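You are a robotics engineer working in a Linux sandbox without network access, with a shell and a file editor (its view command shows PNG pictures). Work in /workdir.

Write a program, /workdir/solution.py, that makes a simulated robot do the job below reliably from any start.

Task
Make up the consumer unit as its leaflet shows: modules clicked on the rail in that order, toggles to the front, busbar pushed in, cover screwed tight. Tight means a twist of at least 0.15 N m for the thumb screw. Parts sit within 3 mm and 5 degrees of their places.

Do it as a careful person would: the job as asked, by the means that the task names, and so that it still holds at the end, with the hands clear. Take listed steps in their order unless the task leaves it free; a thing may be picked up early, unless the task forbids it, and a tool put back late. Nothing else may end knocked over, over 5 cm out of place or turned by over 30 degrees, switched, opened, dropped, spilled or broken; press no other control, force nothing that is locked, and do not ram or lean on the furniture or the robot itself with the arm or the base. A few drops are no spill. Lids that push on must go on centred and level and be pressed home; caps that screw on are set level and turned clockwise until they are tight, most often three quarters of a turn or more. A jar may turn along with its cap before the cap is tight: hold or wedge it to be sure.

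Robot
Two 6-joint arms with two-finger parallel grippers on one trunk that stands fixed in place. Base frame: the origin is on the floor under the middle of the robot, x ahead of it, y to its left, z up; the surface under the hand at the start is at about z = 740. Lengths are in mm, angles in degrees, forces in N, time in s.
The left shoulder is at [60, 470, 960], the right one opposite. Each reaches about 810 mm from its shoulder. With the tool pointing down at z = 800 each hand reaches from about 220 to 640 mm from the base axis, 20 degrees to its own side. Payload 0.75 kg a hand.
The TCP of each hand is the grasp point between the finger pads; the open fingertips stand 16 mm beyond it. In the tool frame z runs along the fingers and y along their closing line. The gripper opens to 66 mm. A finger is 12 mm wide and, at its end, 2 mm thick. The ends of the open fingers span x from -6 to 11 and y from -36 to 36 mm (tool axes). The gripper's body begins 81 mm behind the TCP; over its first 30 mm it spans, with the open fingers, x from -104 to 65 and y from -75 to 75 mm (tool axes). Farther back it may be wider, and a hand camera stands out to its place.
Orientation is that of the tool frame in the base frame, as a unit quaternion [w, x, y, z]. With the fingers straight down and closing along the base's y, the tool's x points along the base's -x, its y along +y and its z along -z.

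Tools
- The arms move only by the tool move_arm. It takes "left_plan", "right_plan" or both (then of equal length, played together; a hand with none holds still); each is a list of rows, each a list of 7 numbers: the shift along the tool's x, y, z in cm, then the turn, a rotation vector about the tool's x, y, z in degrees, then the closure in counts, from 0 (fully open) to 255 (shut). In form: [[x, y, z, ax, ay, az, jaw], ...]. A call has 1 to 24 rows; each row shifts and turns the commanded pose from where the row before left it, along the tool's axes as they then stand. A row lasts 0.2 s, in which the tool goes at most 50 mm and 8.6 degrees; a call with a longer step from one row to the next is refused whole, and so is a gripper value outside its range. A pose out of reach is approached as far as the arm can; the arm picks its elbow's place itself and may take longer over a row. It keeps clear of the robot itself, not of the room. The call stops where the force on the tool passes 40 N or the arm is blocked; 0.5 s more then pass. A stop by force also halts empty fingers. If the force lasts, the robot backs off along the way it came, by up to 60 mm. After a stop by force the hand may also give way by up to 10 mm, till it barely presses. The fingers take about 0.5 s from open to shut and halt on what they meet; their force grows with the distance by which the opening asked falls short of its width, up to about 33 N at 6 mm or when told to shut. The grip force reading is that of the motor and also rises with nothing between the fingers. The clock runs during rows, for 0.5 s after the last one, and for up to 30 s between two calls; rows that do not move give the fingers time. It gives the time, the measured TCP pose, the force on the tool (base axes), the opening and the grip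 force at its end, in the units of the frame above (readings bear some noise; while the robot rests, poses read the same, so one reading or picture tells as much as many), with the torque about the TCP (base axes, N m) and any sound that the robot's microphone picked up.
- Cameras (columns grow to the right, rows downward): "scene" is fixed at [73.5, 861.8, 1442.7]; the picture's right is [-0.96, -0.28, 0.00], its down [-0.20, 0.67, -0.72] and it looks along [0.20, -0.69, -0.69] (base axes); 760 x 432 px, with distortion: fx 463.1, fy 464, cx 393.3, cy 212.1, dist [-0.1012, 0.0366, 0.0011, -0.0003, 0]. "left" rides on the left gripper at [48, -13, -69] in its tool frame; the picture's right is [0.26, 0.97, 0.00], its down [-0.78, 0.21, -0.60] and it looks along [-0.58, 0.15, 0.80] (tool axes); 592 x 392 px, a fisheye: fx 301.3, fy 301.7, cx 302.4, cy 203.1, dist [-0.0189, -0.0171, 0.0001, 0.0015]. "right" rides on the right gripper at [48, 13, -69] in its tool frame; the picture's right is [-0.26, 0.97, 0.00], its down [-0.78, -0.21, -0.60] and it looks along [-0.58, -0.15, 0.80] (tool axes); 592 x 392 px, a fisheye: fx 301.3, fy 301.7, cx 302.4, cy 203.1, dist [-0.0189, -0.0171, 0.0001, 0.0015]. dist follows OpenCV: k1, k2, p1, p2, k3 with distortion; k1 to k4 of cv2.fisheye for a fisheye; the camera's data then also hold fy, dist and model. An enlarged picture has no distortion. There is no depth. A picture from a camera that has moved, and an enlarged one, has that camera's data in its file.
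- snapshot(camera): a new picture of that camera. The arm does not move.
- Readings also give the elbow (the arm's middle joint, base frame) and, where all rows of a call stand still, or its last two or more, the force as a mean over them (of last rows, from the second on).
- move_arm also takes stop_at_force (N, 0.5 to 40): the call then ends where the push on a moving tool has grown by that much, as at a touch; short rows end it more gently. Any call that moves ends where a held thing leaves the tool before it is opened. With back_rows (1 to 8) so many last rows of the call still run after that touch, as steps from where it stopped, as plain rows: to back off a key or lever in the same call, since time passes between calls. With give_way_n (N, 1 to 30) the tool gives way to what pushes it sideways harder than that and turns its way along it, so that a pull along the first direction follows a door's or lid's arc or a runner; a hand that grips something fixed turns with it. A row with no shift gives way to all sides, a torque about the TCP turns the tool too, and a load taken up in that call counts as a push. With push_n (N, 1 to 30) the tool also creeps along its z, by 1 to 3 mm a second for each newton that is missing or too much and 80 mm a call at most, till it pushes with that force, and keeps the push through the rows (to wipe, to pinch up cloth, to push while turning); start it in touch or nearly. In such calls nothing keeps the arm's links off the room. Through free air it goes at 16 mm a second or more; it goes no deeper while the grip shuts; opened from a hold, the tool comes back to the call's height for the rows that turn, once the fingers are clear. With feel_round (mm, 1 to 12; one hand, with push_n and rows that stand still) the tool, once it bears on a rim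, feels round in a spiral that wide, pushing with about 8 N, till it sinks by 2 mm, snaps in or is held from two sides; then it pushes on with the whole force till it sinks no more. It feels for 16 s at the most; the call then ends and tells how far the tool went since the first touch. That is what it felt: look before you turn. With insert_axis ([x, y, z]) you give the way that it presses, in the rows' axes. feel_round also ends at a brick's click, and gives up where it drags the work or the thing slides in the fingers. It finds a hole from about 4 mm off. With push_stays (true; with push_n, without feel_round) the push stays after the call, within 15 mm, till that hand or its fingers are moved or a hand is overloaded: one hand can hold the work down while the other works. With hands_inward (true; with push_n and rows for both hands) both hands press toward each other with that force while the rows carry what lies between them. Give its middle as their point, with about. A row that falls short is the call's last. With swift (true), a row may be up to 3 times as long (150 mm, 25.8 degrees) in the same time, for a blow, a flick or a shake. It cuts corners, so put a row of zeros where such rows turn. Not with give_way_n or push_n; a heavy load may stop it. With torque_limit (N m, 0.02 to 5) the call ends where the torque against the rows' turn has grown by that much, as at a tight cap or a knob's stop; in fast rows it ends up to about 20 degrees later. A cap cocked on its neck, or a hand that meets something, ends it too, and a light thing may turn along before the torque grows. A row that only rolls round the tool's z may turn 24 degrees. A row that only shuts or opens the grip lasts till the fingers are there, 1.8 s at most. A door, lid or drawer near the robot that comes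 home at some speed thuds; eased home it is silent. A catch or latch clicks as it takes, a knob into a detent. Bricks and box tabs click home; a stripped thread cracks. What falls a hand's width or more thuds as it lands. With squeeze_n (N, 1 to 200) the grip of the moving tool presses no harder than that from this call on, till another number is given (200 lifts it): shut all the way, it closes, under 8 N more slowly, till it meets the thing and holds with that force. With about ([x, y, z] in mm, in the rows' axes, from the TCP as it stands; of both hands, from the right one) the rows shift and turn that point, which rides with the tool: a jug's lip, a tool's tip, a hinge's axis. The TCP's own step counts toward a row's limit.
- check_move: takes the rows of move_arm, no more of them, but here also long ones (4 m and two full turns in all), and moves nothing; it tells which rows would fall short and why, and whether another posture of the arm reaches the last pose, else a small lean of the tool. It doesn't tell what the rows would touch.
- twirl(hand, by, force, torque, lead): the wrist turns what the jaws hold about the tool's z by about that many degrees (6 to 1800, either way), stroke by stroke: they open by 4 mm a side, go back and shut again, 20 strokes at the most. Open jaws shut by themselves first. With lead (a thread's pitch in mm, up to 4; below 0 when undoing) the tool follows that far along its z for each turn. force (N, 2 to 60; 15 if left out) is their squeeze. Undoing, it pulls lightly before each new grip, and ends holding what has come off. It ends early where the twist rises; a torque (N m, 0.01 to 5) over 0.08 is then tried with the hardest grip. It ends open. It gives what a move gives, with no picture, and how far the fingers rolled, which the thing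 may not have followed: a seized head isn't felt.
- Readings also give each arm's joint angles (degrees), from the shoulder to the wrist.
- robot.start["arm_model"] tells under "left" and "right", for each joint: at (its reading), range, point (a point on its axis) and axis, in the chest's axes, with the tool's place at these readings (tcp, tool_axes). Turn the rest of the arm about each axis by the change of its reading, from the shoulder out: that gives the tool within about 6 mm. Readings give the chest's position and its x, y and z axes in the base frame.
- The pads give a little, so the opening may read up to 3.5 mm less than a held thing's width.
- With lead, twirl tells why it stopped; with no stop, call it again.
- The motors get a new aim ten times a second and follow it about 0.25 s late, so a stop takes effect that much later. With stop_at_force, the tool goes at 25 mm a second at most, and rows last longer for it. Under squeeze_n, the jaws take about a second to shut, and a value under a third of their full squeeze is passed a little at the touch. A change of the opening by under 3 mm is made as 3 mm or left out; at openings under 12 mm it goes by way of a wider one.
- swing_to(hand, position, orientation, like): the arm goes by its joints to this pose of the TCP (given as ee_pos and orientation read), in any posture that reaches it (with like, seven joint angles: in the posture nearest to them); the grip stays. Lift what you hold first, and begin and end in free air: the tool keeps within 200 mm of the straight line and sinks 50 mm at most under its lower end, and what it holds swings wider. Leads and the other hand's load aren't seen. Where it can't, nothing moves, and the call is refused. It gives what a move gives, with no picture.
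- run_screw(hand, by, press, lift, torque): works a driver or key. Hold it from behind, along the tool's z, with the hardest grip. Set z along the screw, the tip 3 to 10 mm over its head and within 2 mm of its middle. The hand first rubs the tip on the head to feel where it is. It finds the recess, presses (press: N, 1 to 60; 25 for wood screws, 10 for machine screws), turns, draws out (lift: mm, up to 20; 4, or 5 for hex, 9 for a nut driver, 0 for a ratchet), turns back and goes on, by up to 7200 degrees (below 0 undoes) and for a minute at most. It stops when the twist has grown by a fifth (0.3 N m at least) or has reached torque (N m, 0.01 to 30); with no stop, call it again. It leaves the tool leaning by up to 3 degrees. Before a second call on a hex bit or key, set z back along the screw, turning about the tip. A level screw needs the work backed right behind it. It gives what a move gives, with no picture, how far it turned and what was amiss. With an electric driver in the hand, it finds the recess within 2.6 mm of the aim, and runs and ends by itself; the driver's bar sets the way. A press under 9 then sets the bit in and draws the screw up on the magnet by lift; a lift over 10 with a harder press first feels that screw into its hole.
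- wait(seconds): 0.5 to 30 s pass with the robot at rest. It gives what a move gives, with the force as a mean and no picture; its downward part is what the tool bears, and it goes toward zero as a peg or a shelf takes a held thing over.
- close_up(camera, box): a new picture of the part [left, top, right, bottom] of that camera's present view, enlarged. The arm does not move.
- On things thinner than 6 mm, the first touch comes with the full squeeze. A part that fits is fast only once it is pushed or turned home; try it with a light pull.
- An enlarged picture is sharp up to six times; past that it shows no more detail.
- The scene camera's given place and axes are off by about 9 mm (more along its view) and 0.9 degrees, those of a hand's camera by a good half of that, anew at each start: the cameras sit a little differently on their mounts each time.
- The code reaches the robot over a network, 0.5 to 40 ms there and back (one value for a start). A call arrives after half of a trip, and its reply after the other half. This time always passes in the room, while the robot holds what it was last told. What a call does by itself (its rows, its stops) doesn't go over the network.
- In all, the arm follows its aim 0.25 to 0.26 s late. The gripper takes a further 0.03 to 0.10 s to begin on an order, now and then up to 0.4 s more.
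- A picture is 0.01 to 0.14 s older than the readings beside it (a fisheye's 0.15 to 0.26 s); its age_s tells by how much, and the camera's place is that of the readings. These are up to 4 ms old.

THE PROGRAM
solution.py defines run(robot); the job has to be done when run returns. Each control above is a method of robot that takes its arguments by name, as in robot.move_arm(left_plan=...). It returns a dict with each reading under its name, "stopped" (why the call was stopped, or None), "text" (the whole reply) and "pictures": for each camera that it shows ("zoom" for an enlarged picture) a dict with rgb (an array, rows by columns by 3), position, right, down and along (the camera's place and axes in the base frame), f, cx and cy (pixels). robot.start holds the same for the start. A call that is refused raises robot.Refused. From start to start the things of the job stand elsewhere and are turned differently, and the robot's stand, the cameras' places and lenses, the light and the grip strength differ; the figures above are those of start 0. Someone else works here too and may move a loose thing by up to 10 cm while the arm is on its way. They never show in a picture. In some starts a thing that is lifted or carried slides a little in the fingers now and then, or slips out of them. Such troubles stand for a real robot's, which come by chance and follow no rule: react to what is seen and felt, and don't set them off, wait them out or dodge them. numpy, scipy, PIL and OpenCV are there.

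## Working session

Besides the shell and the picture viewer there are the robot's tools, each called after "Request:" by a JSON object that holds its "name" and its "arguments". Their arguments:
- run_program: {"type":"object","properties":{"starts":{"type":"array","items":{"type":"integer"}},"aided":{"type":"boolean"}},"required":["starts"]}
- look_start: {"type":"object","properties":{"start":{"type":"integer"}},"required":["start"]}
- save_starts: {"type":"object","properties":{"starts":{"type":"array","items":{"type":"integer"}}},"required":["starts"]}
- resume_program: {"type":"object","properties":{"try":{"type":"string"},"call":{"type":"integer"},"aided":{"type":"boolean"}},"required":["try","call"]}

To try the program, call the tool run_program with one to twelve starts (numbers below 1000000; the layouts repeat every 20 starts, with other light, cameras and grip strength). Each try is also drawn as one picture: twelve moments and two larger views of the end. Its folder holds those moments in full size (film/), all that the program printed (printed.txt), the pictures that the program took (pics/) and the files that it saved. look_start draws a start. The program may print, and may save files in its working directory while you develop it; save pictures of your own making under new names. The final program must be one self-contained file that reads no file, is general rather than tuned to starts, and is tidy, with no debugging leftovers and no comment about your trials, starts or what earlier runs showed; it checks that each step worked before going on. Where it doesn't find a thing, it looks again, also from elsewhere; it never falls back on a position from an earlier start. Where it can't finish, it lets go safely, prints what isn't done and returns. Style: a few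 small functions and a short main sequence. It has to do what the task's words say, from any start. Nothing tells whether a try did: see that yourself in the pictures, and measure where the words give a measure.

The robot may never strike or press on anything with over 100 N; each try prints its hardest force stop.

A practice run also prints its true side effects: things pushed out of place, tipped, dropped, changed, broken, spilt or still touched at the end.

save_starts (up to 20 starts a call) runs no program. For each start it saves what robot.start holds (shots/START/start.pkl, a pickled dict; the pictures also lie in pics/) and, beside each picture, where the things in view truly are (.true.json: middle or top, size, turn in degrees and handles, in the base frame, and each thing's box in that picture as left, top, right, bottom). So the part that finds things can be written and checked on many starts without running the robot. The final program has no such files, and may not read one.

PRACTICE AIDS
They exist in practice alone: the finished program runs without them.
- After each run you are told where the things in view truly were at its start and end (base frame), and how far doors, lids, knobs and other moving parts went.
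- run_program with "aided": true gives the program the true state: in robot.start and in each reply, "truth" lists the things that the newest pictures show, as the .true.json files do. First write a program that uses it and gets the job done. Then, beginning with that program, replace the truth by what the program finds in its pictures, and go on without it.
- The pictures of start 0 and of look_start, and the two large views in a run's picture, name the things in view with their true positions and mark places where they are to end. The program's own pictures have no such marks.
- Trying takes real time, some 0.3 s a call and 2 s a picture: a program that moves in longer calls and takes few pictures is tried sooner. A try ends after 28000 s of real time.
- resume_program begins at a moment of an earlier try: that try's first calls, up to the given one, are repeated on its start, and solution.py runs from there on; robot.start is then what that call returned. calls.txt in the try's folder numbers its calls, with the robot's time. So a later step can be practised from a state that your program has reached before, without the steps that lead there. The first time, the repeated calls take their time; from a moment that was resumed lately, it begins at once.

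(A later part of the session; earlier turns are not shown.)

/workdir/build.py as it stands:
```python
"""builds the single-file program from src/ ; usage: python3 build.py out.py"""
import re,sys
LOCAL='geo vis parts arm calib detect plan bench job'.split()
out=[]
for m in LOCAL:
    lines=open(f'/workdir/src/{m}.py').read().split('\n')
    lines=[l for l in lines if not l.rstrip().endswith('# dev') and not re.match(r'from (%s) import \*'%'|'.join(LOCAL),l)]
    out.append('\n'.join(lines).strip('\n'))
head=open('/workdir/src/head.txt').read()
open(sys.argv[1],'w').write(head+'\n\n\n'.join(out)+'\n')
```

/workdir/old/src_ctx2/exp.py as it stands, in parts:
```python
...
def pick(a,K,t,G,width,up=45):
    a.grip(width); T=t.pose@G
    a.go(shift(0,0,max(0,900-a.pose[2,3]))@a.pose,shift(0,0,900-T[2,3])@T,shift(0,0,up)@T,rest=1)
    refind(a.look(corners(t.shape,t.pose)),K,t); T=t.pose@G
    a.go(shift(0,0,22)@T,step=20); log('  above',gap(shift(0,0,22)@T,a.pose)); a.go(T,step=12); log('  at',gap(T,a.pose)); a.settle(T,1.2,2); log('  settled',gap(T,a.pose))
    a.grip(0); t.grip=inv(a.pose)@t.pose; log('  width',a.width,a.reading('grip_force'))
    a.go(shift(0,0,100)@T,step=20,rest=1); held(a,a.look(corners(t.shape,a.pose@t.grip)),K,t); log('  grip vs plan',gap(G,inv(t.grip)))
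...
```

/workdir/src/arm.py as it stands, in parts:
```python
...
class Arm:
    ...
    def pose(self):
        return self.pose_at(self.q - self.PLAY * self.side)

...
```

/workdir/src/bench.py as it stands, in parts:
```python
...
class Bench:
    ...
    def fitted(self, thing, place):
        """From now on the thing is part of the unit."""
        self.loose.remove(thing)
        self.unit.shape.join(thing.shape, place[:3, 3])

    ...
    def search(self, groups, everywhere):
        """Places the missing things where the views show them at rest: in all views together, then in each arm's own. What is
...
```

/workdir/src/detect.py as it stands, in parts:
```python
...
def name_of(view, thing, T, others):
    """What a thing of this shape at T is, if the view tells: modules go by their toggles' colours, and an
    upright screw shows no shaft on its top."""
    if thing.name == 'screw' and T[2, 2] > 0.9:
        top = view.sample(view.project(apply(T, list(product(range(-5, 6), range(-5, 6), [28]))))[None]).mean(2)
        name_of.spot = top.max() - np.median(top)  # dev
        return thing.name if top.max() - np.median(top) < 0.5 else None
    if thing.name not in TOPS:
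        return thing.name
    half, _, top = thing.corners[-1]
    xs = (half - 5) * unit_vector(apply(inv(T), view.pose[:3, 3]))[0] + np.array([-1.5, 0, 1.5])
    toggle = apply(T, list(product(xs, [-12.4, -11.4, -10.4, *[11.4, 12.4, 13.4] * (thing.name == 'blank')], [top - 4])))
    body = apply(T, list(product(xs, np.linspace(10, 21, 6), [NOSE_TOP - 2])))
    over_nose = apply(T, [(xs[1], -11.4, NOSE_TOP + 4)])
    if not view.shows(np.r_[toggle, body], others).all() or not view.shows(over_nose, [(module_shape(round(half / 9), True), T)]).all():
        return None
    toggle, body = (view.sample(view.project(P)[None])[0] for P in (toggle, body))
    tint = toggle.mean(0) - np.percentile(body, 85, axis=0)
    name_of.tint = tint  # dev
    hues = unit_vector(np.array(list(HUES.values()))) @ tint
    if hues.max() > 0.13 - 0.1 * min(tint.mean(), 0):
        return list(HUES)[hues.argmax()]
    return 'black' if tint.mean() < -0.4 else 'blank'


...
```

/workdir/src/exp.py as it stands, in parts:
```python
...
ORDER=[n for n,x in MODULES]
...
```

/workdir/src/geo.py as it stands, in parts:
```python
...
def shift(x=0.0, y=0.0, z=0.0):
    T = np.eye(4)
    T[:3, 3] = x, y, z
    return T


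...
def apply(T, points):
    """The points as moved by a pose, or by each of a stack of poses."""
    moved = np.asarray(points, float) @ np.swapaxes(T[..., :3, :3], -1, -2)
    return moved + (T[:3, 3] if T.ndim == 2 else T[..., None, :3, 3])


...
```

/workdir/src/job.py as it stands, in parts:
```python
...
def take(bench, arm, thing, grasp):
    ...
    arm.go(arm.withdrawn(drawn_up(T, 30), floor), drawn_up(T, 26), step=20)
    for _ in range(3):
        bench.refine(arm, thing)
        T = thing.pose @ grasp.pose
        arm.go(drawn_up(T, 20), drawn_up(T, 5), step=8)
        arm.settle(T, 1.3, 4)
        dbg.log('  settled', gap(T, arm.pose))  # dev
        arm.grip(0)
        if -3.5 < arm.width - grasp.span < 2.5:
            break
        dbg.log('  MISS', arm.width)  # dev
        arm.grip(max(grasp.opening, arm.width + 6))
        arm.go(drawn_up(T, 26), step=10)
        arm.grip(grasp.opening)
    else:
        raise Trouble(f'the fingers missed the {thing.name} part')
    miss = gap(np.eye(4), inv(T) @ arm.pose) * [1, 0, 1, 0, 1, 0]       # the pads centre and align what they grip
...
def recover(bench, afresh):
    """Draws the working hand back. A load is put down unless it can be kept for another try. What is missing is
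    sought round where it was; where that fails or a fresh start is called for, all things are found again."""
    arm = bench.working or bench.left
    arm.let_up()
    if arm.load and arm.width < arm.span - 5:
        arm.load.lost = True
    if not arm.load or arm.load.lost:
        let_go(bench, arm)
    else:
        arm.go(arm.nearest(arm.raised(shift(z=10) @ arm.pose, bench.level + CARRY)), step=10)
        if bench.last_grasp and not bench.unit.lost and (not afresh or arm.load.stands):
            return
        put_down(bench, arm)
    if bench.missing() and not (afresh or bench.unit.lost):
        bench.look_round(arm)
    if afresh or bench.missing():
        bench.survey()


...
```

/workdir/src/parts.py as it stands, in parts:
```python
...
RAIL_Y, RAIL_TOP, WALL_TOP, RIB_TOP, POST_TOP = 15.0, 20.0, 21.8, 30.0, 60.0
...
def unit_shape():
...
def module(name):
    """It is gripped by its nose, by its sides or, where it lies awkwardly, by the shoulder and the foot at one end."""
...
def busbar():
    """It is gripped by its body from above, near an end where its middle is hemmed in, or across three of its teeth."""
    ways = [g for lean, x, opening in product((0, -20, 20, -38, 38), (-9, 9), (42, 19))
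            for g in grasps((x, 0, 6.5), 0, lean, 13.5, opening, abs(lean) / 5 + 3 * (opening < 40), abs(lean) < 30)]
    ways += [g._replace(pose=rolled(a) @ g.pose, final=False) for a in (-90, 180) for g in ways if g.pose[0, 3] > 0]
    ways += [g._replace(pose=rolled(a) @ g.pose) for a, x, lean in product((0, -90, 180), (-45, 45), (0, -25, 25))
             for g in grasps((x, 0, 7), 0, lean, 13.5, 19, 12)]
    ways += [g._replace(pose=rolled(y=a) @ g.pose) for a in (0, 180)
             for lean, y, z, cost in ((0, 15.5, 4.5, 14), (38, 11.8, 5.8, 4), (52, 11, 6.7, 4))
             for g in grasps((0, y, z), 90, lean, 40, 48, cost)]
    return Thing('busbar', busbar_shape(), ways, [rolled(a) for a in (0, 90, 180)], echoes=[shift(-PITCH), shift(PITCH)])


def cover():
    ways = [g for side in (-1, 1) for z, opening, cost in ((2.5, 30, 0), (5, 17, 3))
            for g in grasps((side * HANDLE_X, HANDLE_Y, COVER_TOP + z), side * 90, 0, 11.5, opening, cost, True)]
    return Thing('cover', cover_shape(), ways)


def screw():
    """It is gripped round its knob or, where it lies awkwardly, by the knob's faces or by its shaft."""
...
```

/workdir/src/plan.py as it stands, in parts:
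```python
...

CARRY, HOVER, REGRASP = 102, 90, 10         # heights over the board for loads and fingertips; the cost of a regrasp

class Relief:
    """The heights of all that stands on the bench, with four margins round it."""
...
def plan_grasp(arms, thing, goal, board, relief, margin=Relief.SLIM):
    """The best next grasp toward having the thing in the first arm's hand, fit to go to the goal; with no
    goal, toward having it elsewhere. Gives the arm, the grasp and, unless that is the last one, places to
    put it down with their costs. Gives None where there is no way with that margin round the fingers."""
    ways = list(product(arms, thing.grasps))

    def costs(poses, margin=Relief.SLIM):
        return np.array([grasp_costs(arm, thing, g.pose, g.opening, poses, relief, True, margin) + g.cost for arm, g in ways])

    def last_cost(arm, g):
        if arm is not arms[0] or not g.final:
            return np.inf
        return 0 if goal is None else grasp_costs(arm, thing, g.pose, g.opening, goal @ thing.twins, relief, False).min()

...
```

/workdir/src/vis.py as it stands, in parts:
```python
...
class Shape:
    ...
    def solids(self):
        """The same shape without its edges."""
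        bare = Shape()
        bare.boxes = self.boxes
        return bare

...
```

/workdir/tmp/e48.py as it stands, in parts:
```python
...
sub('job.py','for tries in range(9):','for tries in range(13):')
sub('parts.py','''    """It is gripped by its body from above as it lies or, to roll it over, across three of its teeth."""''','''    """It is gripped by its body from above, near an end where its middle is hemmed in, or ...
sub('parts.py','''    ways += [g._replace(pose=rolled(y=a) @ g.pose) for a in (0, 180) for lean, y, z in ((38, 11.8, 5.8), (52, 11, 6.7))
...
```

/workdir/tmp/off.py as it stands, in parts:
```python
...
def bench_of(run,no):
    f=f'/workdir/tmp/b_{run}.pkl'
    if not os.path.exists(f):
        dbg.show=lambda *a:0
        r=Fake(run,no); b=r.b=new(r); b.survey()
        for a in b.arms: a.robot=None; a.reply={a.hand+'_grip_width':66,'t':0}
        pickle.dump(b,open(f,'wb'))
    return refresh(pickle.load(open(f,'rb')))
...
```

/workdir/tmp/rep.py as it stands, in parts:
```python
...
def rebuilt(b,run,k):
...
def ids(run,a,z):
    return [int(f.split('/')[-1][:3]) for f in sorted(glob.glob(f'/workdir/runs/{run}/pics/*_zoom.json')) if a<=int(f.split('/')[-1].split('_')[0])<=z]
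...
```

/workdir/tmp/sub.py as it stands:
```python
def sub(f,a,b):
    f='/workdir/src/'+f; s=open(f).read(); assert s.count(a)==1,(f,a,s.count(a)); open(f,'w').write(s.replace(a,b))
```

```bash
cd /workdir/tmp; cat > e51.py <<'E'
from sub import *
sub('plan.py','''CARRY, HOVER, REGRASP = 102, 90, 10         # heights over the board for loads and fingertips; the cost of a regrasp''','''CARRY, HOVER = 102, 90          # heights over the board for loads and for fingertips
REGRASP, LAST_RESORT = 10, 25   # the cost of a regrasp, and of grasps that wait till even the others would graze something''')
sub('plan.py','''    ways = list(product(arms, thing.grasps))
''','''    ways = [(arm, g) for arm in arms for g in thing.grasps if g.cost < LAST_RESORT or margin == Relief.GRAZING]
''')
sub('parts.py','(0, 15.5, 4.5, 14)','(0, 15.5, 4.5, 25)')
E
python3 e51.py; cd ../src; python3 -c "
from exp import *
print([max(g.cost for g in t.grasps) for t in (module('red'),module('blue'),cover(),screw(),busbar())])"; cd ../tmp; cat reg.py; cat > c50.py <<'E'
from off import *
import detect
def stage(no):
    b=bench_of(f'049_start{no}',no); b.unit.shape=unit_shape()
    for i,t in enumerate([t for t in b.loose if t.name in ORDER+['busbar']]): b.loose.remove(t); b.screws[1000+i]=t
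    b.unit.shape=b.unit.shape.solids(); b.fitted(b.pick('cover'),shift(z=WALL_TOP))
    t=b.pick('screw'); o=[s for s in b.loose if s is not t][0]; b.loose.remove(o); b.screws[2001]=o
    return b,t
n0=detect.name_of
def n1(view,thing,T,o):
    r=n0(view,thing,T,o)
    if thing.name=='screw' and T[2,2]>.9: print('   spot %.2f'%n1.spot,T[:3,3].round())
    return r
detect.name_of=n1
no=int(sys.argv[1])
for a,z,spot in {234:[(120,124,(20,125))],220:[(124,130,(20,125)),(152,156,(150,130))],238:[(120,124,(145,115)),(149,153,(-200,0)),(237,242,(0,118))],223:[(120,126,(20,125))],229:[]}[no]:
    dbg.log=lambda *a:0; b,t=stage(no); dbg.log=print
    if a==149: del b.screws[2001]
    t.lost=True; t.pose=t.let_go_at=b.unit.pose@shift(*spot,31)
    V=[rebuilt(b,f'049_start{no}',k) for k in ids(f'049_start{no}',a,z)]; V=[v for v in V if v.f<400]
    print(no,a,len(V),flush=True); b.search([V],False); print(' ->',not t.lost,apply(t.pose,t.middle),t.pose[:3,2],flush=True)
E
(python3 c50.py 234; python3 c50.py 220) > o1.txt 2>&1 & (python3 c50.py 238; python3 c50.py 223) > o2.txt 2>&1; wait; cat o1.txt o2.txt | cut -c1-200
```

```text
[14, 14, 3, np.int64(20), 25]
from sw import *
import dbg
def one(no):
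    dbg.log=lambda *a:None
    d=f'/workdir/runs/046_start{no}'; ref=refresh(restore(R0(),d+'/ck_1.pkl')); b=refresh(restore(R0(),d+'/ck_1.pkl'))
    V,U,tr=load(no,'046'); V=[v for v in V if v.tag=='s']
    b.board.pose=None
    for t in b.loose: t.pose=None; t.lost=True
    b.unit.lost=True; t0=time.process_time()
    b.search([[v for v in V if v.hand==h] for h in('left','right')],False)
    worst=[min(norm(apply(t.pose,t.corners)-apply(r.pose@w,r.corners),axis=1).max() for r in ref.loose if r.name==t.name for w in r.twins) for t in b.loose if not t.lost]
    print(no,len(V),[t.name for t in b.missing()],'worst %.1f'%max(worst),'t %.0f'%(time.process_time()-t0),flush=True)
with Pool(2) as p: p.map(one,[200,201,203,204,206,209,212,214,215,216,218,219],1)
Traceback (most recent call last):
  File "/workdir/tmp/c50.py", line 17, in <module>
    dbg.log=lambda *a:0; b,t=stage(no); dbg.log=print
                             ~~~~~^^^^
  File "/workdir/tmp/c50.py", line 4, in stage
    b=bench_of(f'049_start{no}',no); b.unit.shape=unit_shape()
  File "/workdir/tmp/off.py", line 24, in bench_of
    r=Fake(run,no); b=r.b=new(r); b.survey()
                                  ~~~~~~~~^^
  File "/workdir/src/bench.py", line 102, in survey
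    self.calibrate(arm)
    ~~~~~~~~~~~~~~^^^^^
  File "/workdir/src/bench.py", line 82, in calibrate
    view = arm.look(apply(unit.pose, unit.corners), 25 if len(seen) < 2 else 12)
  File "/workdir/src/arm.py", line 268, in look
    return self.picture([int(v) for v in np.clip([*(middle - half), *(middle + half)], 0, [592, 392] * 2)])
           ~~~~~~~~~~~~^^^^^^^^^^^^^^^^^^^^^^^^^^^^^^^^^^^^^^^^^^^^^^^^^^^^^^^^^^^^^^^^^^^^^^^^^^^^^^^^^^^^
  File "/workdir/src/arm.py", line 254, in picture
    reply = self.robot.close_up(camera=self.hand, box=box)
  File "/workdir/tmp/off.py", line 18, in close_up
    a=getattr(s.b,camera); q=a.chain.postures(camera_pose(j)@inv(a.read_mount)); assert np.isfinite(q).all(); a.q=q
                                                                                        ~~~~~~~~~~~~~~~~~~^^
AssertionError
   spot 0.03 [447.  85. 752.]
   spot 0.04 [446.  86. 751.]
   spot 0.03 [447.  84. 751.]
220 124 2
   spot 0.03 [430. 131. 743.]
   spot 0.04 [431. 131. 743.]
found screw screw 0.8 0.82 [431.51 132.27 750.62  -0.     0.    -9.87]
 -> True [431.51 132.27 765.28] [0. 0. 1.]
220 152 3
   spot 0.04 [429.   5. 748.]
   spot 0.04 [430.   6. 749.]
   spot 0.04 [432.   6. 748.]
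found screw screw 0.72 0.72 [428.94   5.91 750.62   0.    -0.     1.19]
 -> True [428.94   5.91 765.28] [-0. -0.  1.]
   spot 0.02 [486.  56. 750.]
   spot 0.02 [486.  57. 751.]
   spot 0.02 [487.  57. 750.]
   spot 0.02 [485.   4. 750.]
   spot 0.03 [486.   4. 750.]
   spot 0.02 [485.   4. 751.]
238 120 3
   spot 0.03 [460. -11. 747.]
   spot 0.01 [459. -11. 748.]
   spot 0.05 [459. -11. 748.]
found screw screw 0.72 0.74 [458.08 -11.54 750.81   0.    -0.    30.25]
 -> True [458.08 -11.54 765.48] [-0. -0.  1.]
238 149 2
   spot 0.04 [339. 334. 750.]
   spot 0.04 [339. 334. 750.]
found screw screw 0.72 0.77 [338.86 334.54 750.81  -0.    -0.   107.79]
 -> True [338.86 334.54 765.48] [-0.  0.  1.]
238 237 3
found screw screw 0.8 0.85 [460.73 209.47 759.85  88.41  12.66 -67.81]
 -> True [459.4  194.87 760.19] [-0.09 -1.    0.02]
   spot 0.04 [460. 193. 754.]
   spot 0.02 [458. 194. 753.]
   spot 0.02 [458. 194. 753.]
   spot 0.02 [458. 246. 754.]
   spot 0.03 [460. 245. 754.]
   spot 0.02 [458. 246. 754.]
223 120 1
found screw screw 0.72 0.76 [358.39 244.66 810.34  71.46  19.41 161.5 ]
 -> True [358.35 230.61 814.56] [-0.   -0.96  0.29]
```

```bash
cd /workdir/tmp; sed -i 's/q=a.chain.postures(camera_pose(j)@inv(a.read_mount)); assert/q=a.chain.postures(camera_pose(j)@inv(a.read_mount),8); assert/' off.py; sed -i 's/top.max() - np.median(top) < 0.5 else/top.max() - np.median(top) < 0.3 else/' ../src/detect.py; sed -i 's/p.map(one,\[.*\],1)/p.map(one,[200,201,203,204,206,209,212,214,215,216,218,219][:int(sys.argv[1])],1)/' reg.py; (timeout 200 python3 c50.py 234 2>&1 | tail -12 | cut -c1-200) & timeout 200 python3 reg.py 12; wait
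```

```text
    ~~~~~~~~~~~~~~^^^^^
  File "/workdir/src/bench.py", line 82, in calibrate
    view = arm.look(apply(unit.pose, unit.corners), 25 if len(seen) < 2 else 12)
  File "/workdir/src/arm.py", line 268, in look
    return self.picture([int(v) for v in np.clip([*(middle - half), *(middle + half)], 0, [592, 392] * 2)])
           ~~~~~~~~~~~~^^^^^^^^^^^^^^^^^^^^^^^^^^^^^^^^^^^^^^^^^^^^^^^^^^^^^^^^^^^^^^^^^^^^^^^^^^^^^^^^^^^^
  File "/workdir/src/arm.py", line 254, in picture
    reply = self.robot.close_up(camera=self.hand, box=box)
  File "/workdir/tmp/off.py", line 18, in close_up
    a=getattr(s.b,camera); q=a.chain.postures(camera_pose(j)@inv(a.read_mount),8); assert np.isfinite(q).all(); a.q=q
                                                                                          ~~~~~~~~~~~~~~~~~~^^
AssertionError
201 8 [] worst 2.1 t 19
200 8 [] worst 3.3 t 20
203 8 [] worst 2.0 t 16
204 8 [] worst 0.5 t 17
209 8 [] worst 1.3 t 20
206 8 [] worst 1.4 t 23
212 8 [] worst 2.2 t 28
214 8 [] worst 0.8 t 29
216 8 [] worst 0.7 t 18
215 8 [] worst 2.3 t 21
218 8 [] worst 1.2 t 18
219 8 [] worst 2.2 t 26
```

```bash
cd /workdir/tmp; cat > e52.py <<'E'
from sub import *
sub('job.py','if -3.5 < arm.width - grasp.span < 2.5:','if max(grasp.span - 3.5, 1.3) < arm.width < grasp.span + 2.5:')
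sub('job.py','arm.width < arm.span - 5:','arm.width < max(arm.span - 5, 1.3):')
E
python3 e52.py; cd a; (timeout 250 python3 ../smoke.py 034:9 2>&1 | tail -8 | cut -c1-200) ; cd /workdir; python3 build.py solution.py; python3 -c "import solution; print('ok')"; grep -n "dbg\|# dev" solution.py; python3 -m pyflakes solution.py 2>&1 | head; cp solution.py old/solution_050.py; rm -rf old/src_050; cp -r src old/src_050; diff old/solution_047.py solution.py
```

```text
Trouble: the red part has slid in the fingers.
Trouble: the unit part is not where it was.
Trouble: the yellow module did not click.
Trouble: the busbar part is not where it was.
Trouble: the screw part has slid in the fingers.
Trouble: the unit part is not where it was.
034:9 sim 1267.899999999996 real 45.46290946006775
ok
python3.13: No module named pyflakes
481c481
<     """It is gripped by its body from above as it lies or, to roll it over, across three of its teeth."""
---
>     """It is gripped by its body from above, near an end where its middle is hemmed in, or across three of its teeth."""
485,486c485,489
<     ways += [g._replace(pose=rolled(y=a) @ g.pose) for a in (0, 180) for lean, y, z in ((38, 11.8, 5.8), (52, 11, 6.7))
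<              for g in grasps((0, y, z), 90, lean, 40, 48, 4)]
---
>     ways += [g._replace(pose=rolled(a) @ g.pose) for a, x, lean in product((0, -90, 180), (-45, 45), (0, -25, 25))
>              for g in grasps((x, 0, 7), 0, lean, 13.5, 19, 12)]
>     ways += [g._replace(pose=rolled(y=a) @ g.pose) for a in (0, 180)
>              for lean, y, z, cost in ((0, 15.5, 4.5, 25), (38, 11.8, 5.8, 4), (52, 11, 6.7, 4))
>              for g in grasps((0, y, z), 90, lean, 40, 48, cost)]
496a500
>     """It is gripped round its knob or, where it lies awkwardly, by the knob's faces or by its shaft."""
501a506,508
>     ways += [g._replace(cost=g.cost + 6 * (g.pose[2, 0] < 0))
>              for lean, x, z in [(60, -2.5, 4.5), (75, -3, 4), (90, -3, 4), (105, -3, 4.5), (120, -3, 5), (140, -3, 6), (160, -1.5, 8), (180, 0, 8)]
>              for g in grasps((x, 0, z), 0, lean, 4, 14, 14)]
553,554c560,561
<     def postures(self, T):
<         """The elbow-up joint angles for a stack of tool poses; NaN where there are none in range."""
---
>     def postures(self, T, slack=0):
>         """The elbow-up joint angles for a stack of tool poses; NaN where there are none within slack of the planning range."""
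567c574
<         return np.where(((q > self.LOW) & (q < self.HIGH)).all(-1, keepdims=True), q, np.nan)
---
>         return np.where(((q > self.LOW - slack) & (q < self.HIGH + slack)).all(-1, keepdims=True), q, np.nan)
606,607c613,614
<     def postures(self, T):
<         return self.chain.postures(T @ inv(self.flange)) - self.offset
---
>     def postures(self, T, slack=0):
>         return self.chain.postures(T @ inv(self.flange), slack) - self.offset
610c617
<         q = self.postures(T) if near is None else near
---
>         q = self.postures(T, 2.5) if near is None else near
688c695,701
<         return drawn_up(T, (self.raised(T, floor) - T)[2, 3])
---
>         return self.nearest(drawn_up(T, (self.raised(T, floor) - T)[2, 3]))
> 
>     def nearest(self, T):
>         """T or, where that is out of reach, the pose with the joints held to their range."""
>         if self.joints_for(T) is not None:
>             return T
>         return self.pose_at(np.clip(self.postures(T, 360), Chain.LOW - self.offset, Chain.HIGH - self.offset))
724c737
<         self.go(self.raised(self.pose, floor), self.raised(T, floor), T, floor=floor)
---
>         self.go(self.nearest(self.raised(self.pose, floor)), self.nearest(self.raised(T, floor)), T, floor=floor)
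1055c1068,1072
<     """What a thing of this shape at T is, if the view tells: modules go by their toggles' colours."""
---
>     """What a thing of this shape at T is, if the view tells: modules go by their toggles' colours, and an
>     upright screw shows no shaft on its top."""
>     if thing.name == 'screw' and T[2, 2] > 0.9:
>         top = view.sample(view.project(apply(T, list(product(range(-5, 6), range(-5, 6), [28]))))[None]).mean(2)
>         return thing.name if top.max() - np.median(top) < 0.3 else None
1130c1147,1148
< CARRY, HOVER, REGRASP = 102, 90, 10         # heights over the board for loads and fingertips; the cost of a regrasp
---
> CARRY, HOVER = 102, 90          # heights over the board for loads and for fingertips
> REGRASP, LAST_RESORT = 10, 25   # the cost of a regrasp, and of grasps that wait till even the others would graze something
1134c1152
<     """The heights of all that stands on the bench, widened by a margin."""
---
>     """The heights of all that stands on the bench, with four margins round it."""
1135a1154
>     GRAZING, BARE, SLIM, AMPLE = range(4)
1151c1170
<         self.maps = np.array([cv2.dilate(self.heights, np.ones((n, n))) for n in (3, 9)])
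---
>         self.maps = np.array([cv2.erode(self.heights, np.ones((3, 3))), *(cv2.dilate(self.heights, np.ones((n, n))) for n in (1, 3, 9))])
1153c1172
<     def under(self, P, wide=False):
---
>     def under(self, P, margin=SLIM):
1155c1174
<         return self.maps[np.int8(wide), ij[..., 1], ij[..., 0]]
---
>         return self.maps[margin, ij[..., 1], ij[..., 0]]
1165c1184
< def grasp_costs(arm, thing, G, opening, poses, relief, fingers=True):
---
> def grasp_costs(arm, thing, G, opening, poses, relief, fingers=True, margin=Relief.SLIM):
1178,1179c1197,1199
<     awkward += 1.5 * (P[..., 2] - relief.under(P, wide=True) < need).any(1) + 40 * (T[which, 2, 2] + 0.56).clip(0)
<     cost[which] = np.where((P[..., 2] - relief.under(P, points[:, 2] < -60) < need).any(1), np.inf, awkward)
---
>     awkward += 1.5 * (P[..., 2] - relief.under(P, Relief.AMPLE) < need).any(1) + 40 * (T[which, 2, 2] + 0.56).clip(0)
>     margins = np.where(points[:, 2] < -60, Relief.AMPLE, margin)
>     cost[which] = np.where((P[..., 2] - relief.under(P, margins) < need).any(1), np.inf, awkward)
1198c1218
<             cramp = 1.5 * (relief.under(P, wide=True) > P[..., 2] + 1).any(1) + 3 * (P[..., 0] < STAND_X + 25).any(1)
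---
>             cramp = 1.5 * (relief.under(P, Relief.AMPLE) > P[..., 2] + 1).any(1) + 3 * (P[..., 0] < STAND_X + 25).any(1)
1203c1223
< def plan_grasp(arms, thing, goal, board, relief):
---
> def plan_grasp(arms, thing, goal, board, relief, margin=Relief.SLIM):
1206,1207c1226,1227
<     put it down with their costs. Gives None where there is no way."""
<     ways = list(product(arms, thing.grasps))
---
>     put it down with their costs. Gives None where there is no way with that margin round the fingers."""
>     ways = [(arm, g) for arm in arms for g in thing.grasps if g.cost < LAST_RESORT or margin == Relief.GRAZING]
1209,1210c1229,1230
<     def costs(poses):
<         return np.array([grasp_costs(arm, thing, g.pose, g.opening, poses, relief) + g.cost for arm, g in ways])
---
>     def costs(poses, margin=Relief.SLIM):
>         return np.array([grasp_costs(arm, thing, g.pose, g.opening, poses, relief, True, margin) + g.cost for arm, g in ways])
1217c1237
<     now, last = costs(thing.pose @ thing.twins), np.array([last_cost(*way) for way in ways])
---
>     now, last = costs(thing.pose @ thing.twins, margin), np.array([last_cost(*way) for way in ways])
1401c1421
<                             fits.append((score - 0.08 * (T[2, 2] < 0.99), shape, T, seen))
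---
>                             fits.append((score - 0.08 * (T[2, 2] < 0.99) - 0.11 * self.on_tiptoe(thing, T), shape, T, seen))
1416,1417c1436,1437
<     def barred(self, thing, T):
<         """Whether the thing can't be at T: another is there, or it would have to stand without a hole to stand in."""
---
>     def on_tiptoe(self, thing, T):
>         """Whether the thing at T would be a screw that stands without a hole to stand in."""
1419,1420c1439,1448
<         unheld = thing.stands and T[2, 2] > 0.9 and norm(holes[:, :2] - T[:2, 3], axis=1).min() > 14
<         return unheld or thing is not self.unit and any(overlap(thing, T, t) > (0.5 if T[2, 2] < 0.98 else 0.15) for t in self.things(thing)[1:])
---
>         return thing.name == 'screw' and T[2, 2] > 0.9 and norm(holes[:, :2] - T[:2, 3], axis=1).min() > 14
> 
>     def barred(self, thing, T):
>         """Whether the thing can't be at T: it would hang in the air behind the board, or another is there."""
>         def in_the_way(other):
>             on_top = other.name == thing.name == 'screw' and norm((apply(T, thing.middle) - apply(other.pose, other.middle))[:2]) < 12
>             return on_top or overlap(thing, T, other) > (0.5 if T[2, 2] < 0.98 else 0.15)
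> 
>         _, back, height = apply(inv(self.board.pose) @ T, thing.corners).min(0)
>         return thing is not self.unit and (back > 140 and height > 20 or any(map(in_the_way, self.things(thing)[1:])))
1550c1578
<         if -3.5 < arm.width - grasp.span < 2.5:
---
>         if max(grasp.span - 3.5, 1.3) < arm.width < grasp.span + 2.5:
1559c1587
<     arm.go(arm.raised(T, bench.level + CARRY), step=20)
---
>     arm.go(arm.nearest(arm.raised(T, bench.level + CARRY)), step=20)
1593c1621
<     """Moves away a loose neighbour that keeps the hands from a thing."""
---
>     """Moves away a loose neighbour that keeps the hands from a thing. Tells whether there was one."""
1605,1606c1633,1635
<             return put_down(bench, arm, places, costs + (230 - norm(places[:, :3, 3] - middle, axis=1)).clip(0) / 5)
<     raise Trouble(f'no way to grip the {thing.name} part was found')
---
>             put_down(bench, arm, places, costs + (230 - norm(places[:, :3, 3] - middle, axis=1)).clip(0) / 5)
>             return True
>     return False
1619,1621c1648,1650
<         plan, bench.last_grasp = plan_grasp(bench.arms, thing, goal, bench.board, relief), False
<         if not plan:
<             make_room(bench, thing, goal)
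---
>         planner = partial(plan_grasp, bench.arms, thing, goal, bench.board, relief)
>         plan, bench.last_grasp = planner(), False
>         if not plan and make_room(bench, thing, goal):
1622a1652,1654
>         plan = plan or planner(Relief.BARE) or planner(Relief.GRAZING)
>         if not plan:
>             raise Trouble(f'no way to grip the {name} part was found')
1886c1918
<     if arm.load and arm.width < arm.span - 5:
---
>     if arm.load and arm.width < max(arm.span - 5, 1.3):
1891c1923
<         arm.go(arm.raised(shift(z=10) @ arm.pose, bench.level + CARRY), step=10)
---
>         arm.go(arm.nearest(arm.raised(shift(z=10) @ arm.pose, bench.level + CARRY)), step=10)
1903c1935
<     for tries in range(9):
---
>     for tries in range(13):
```

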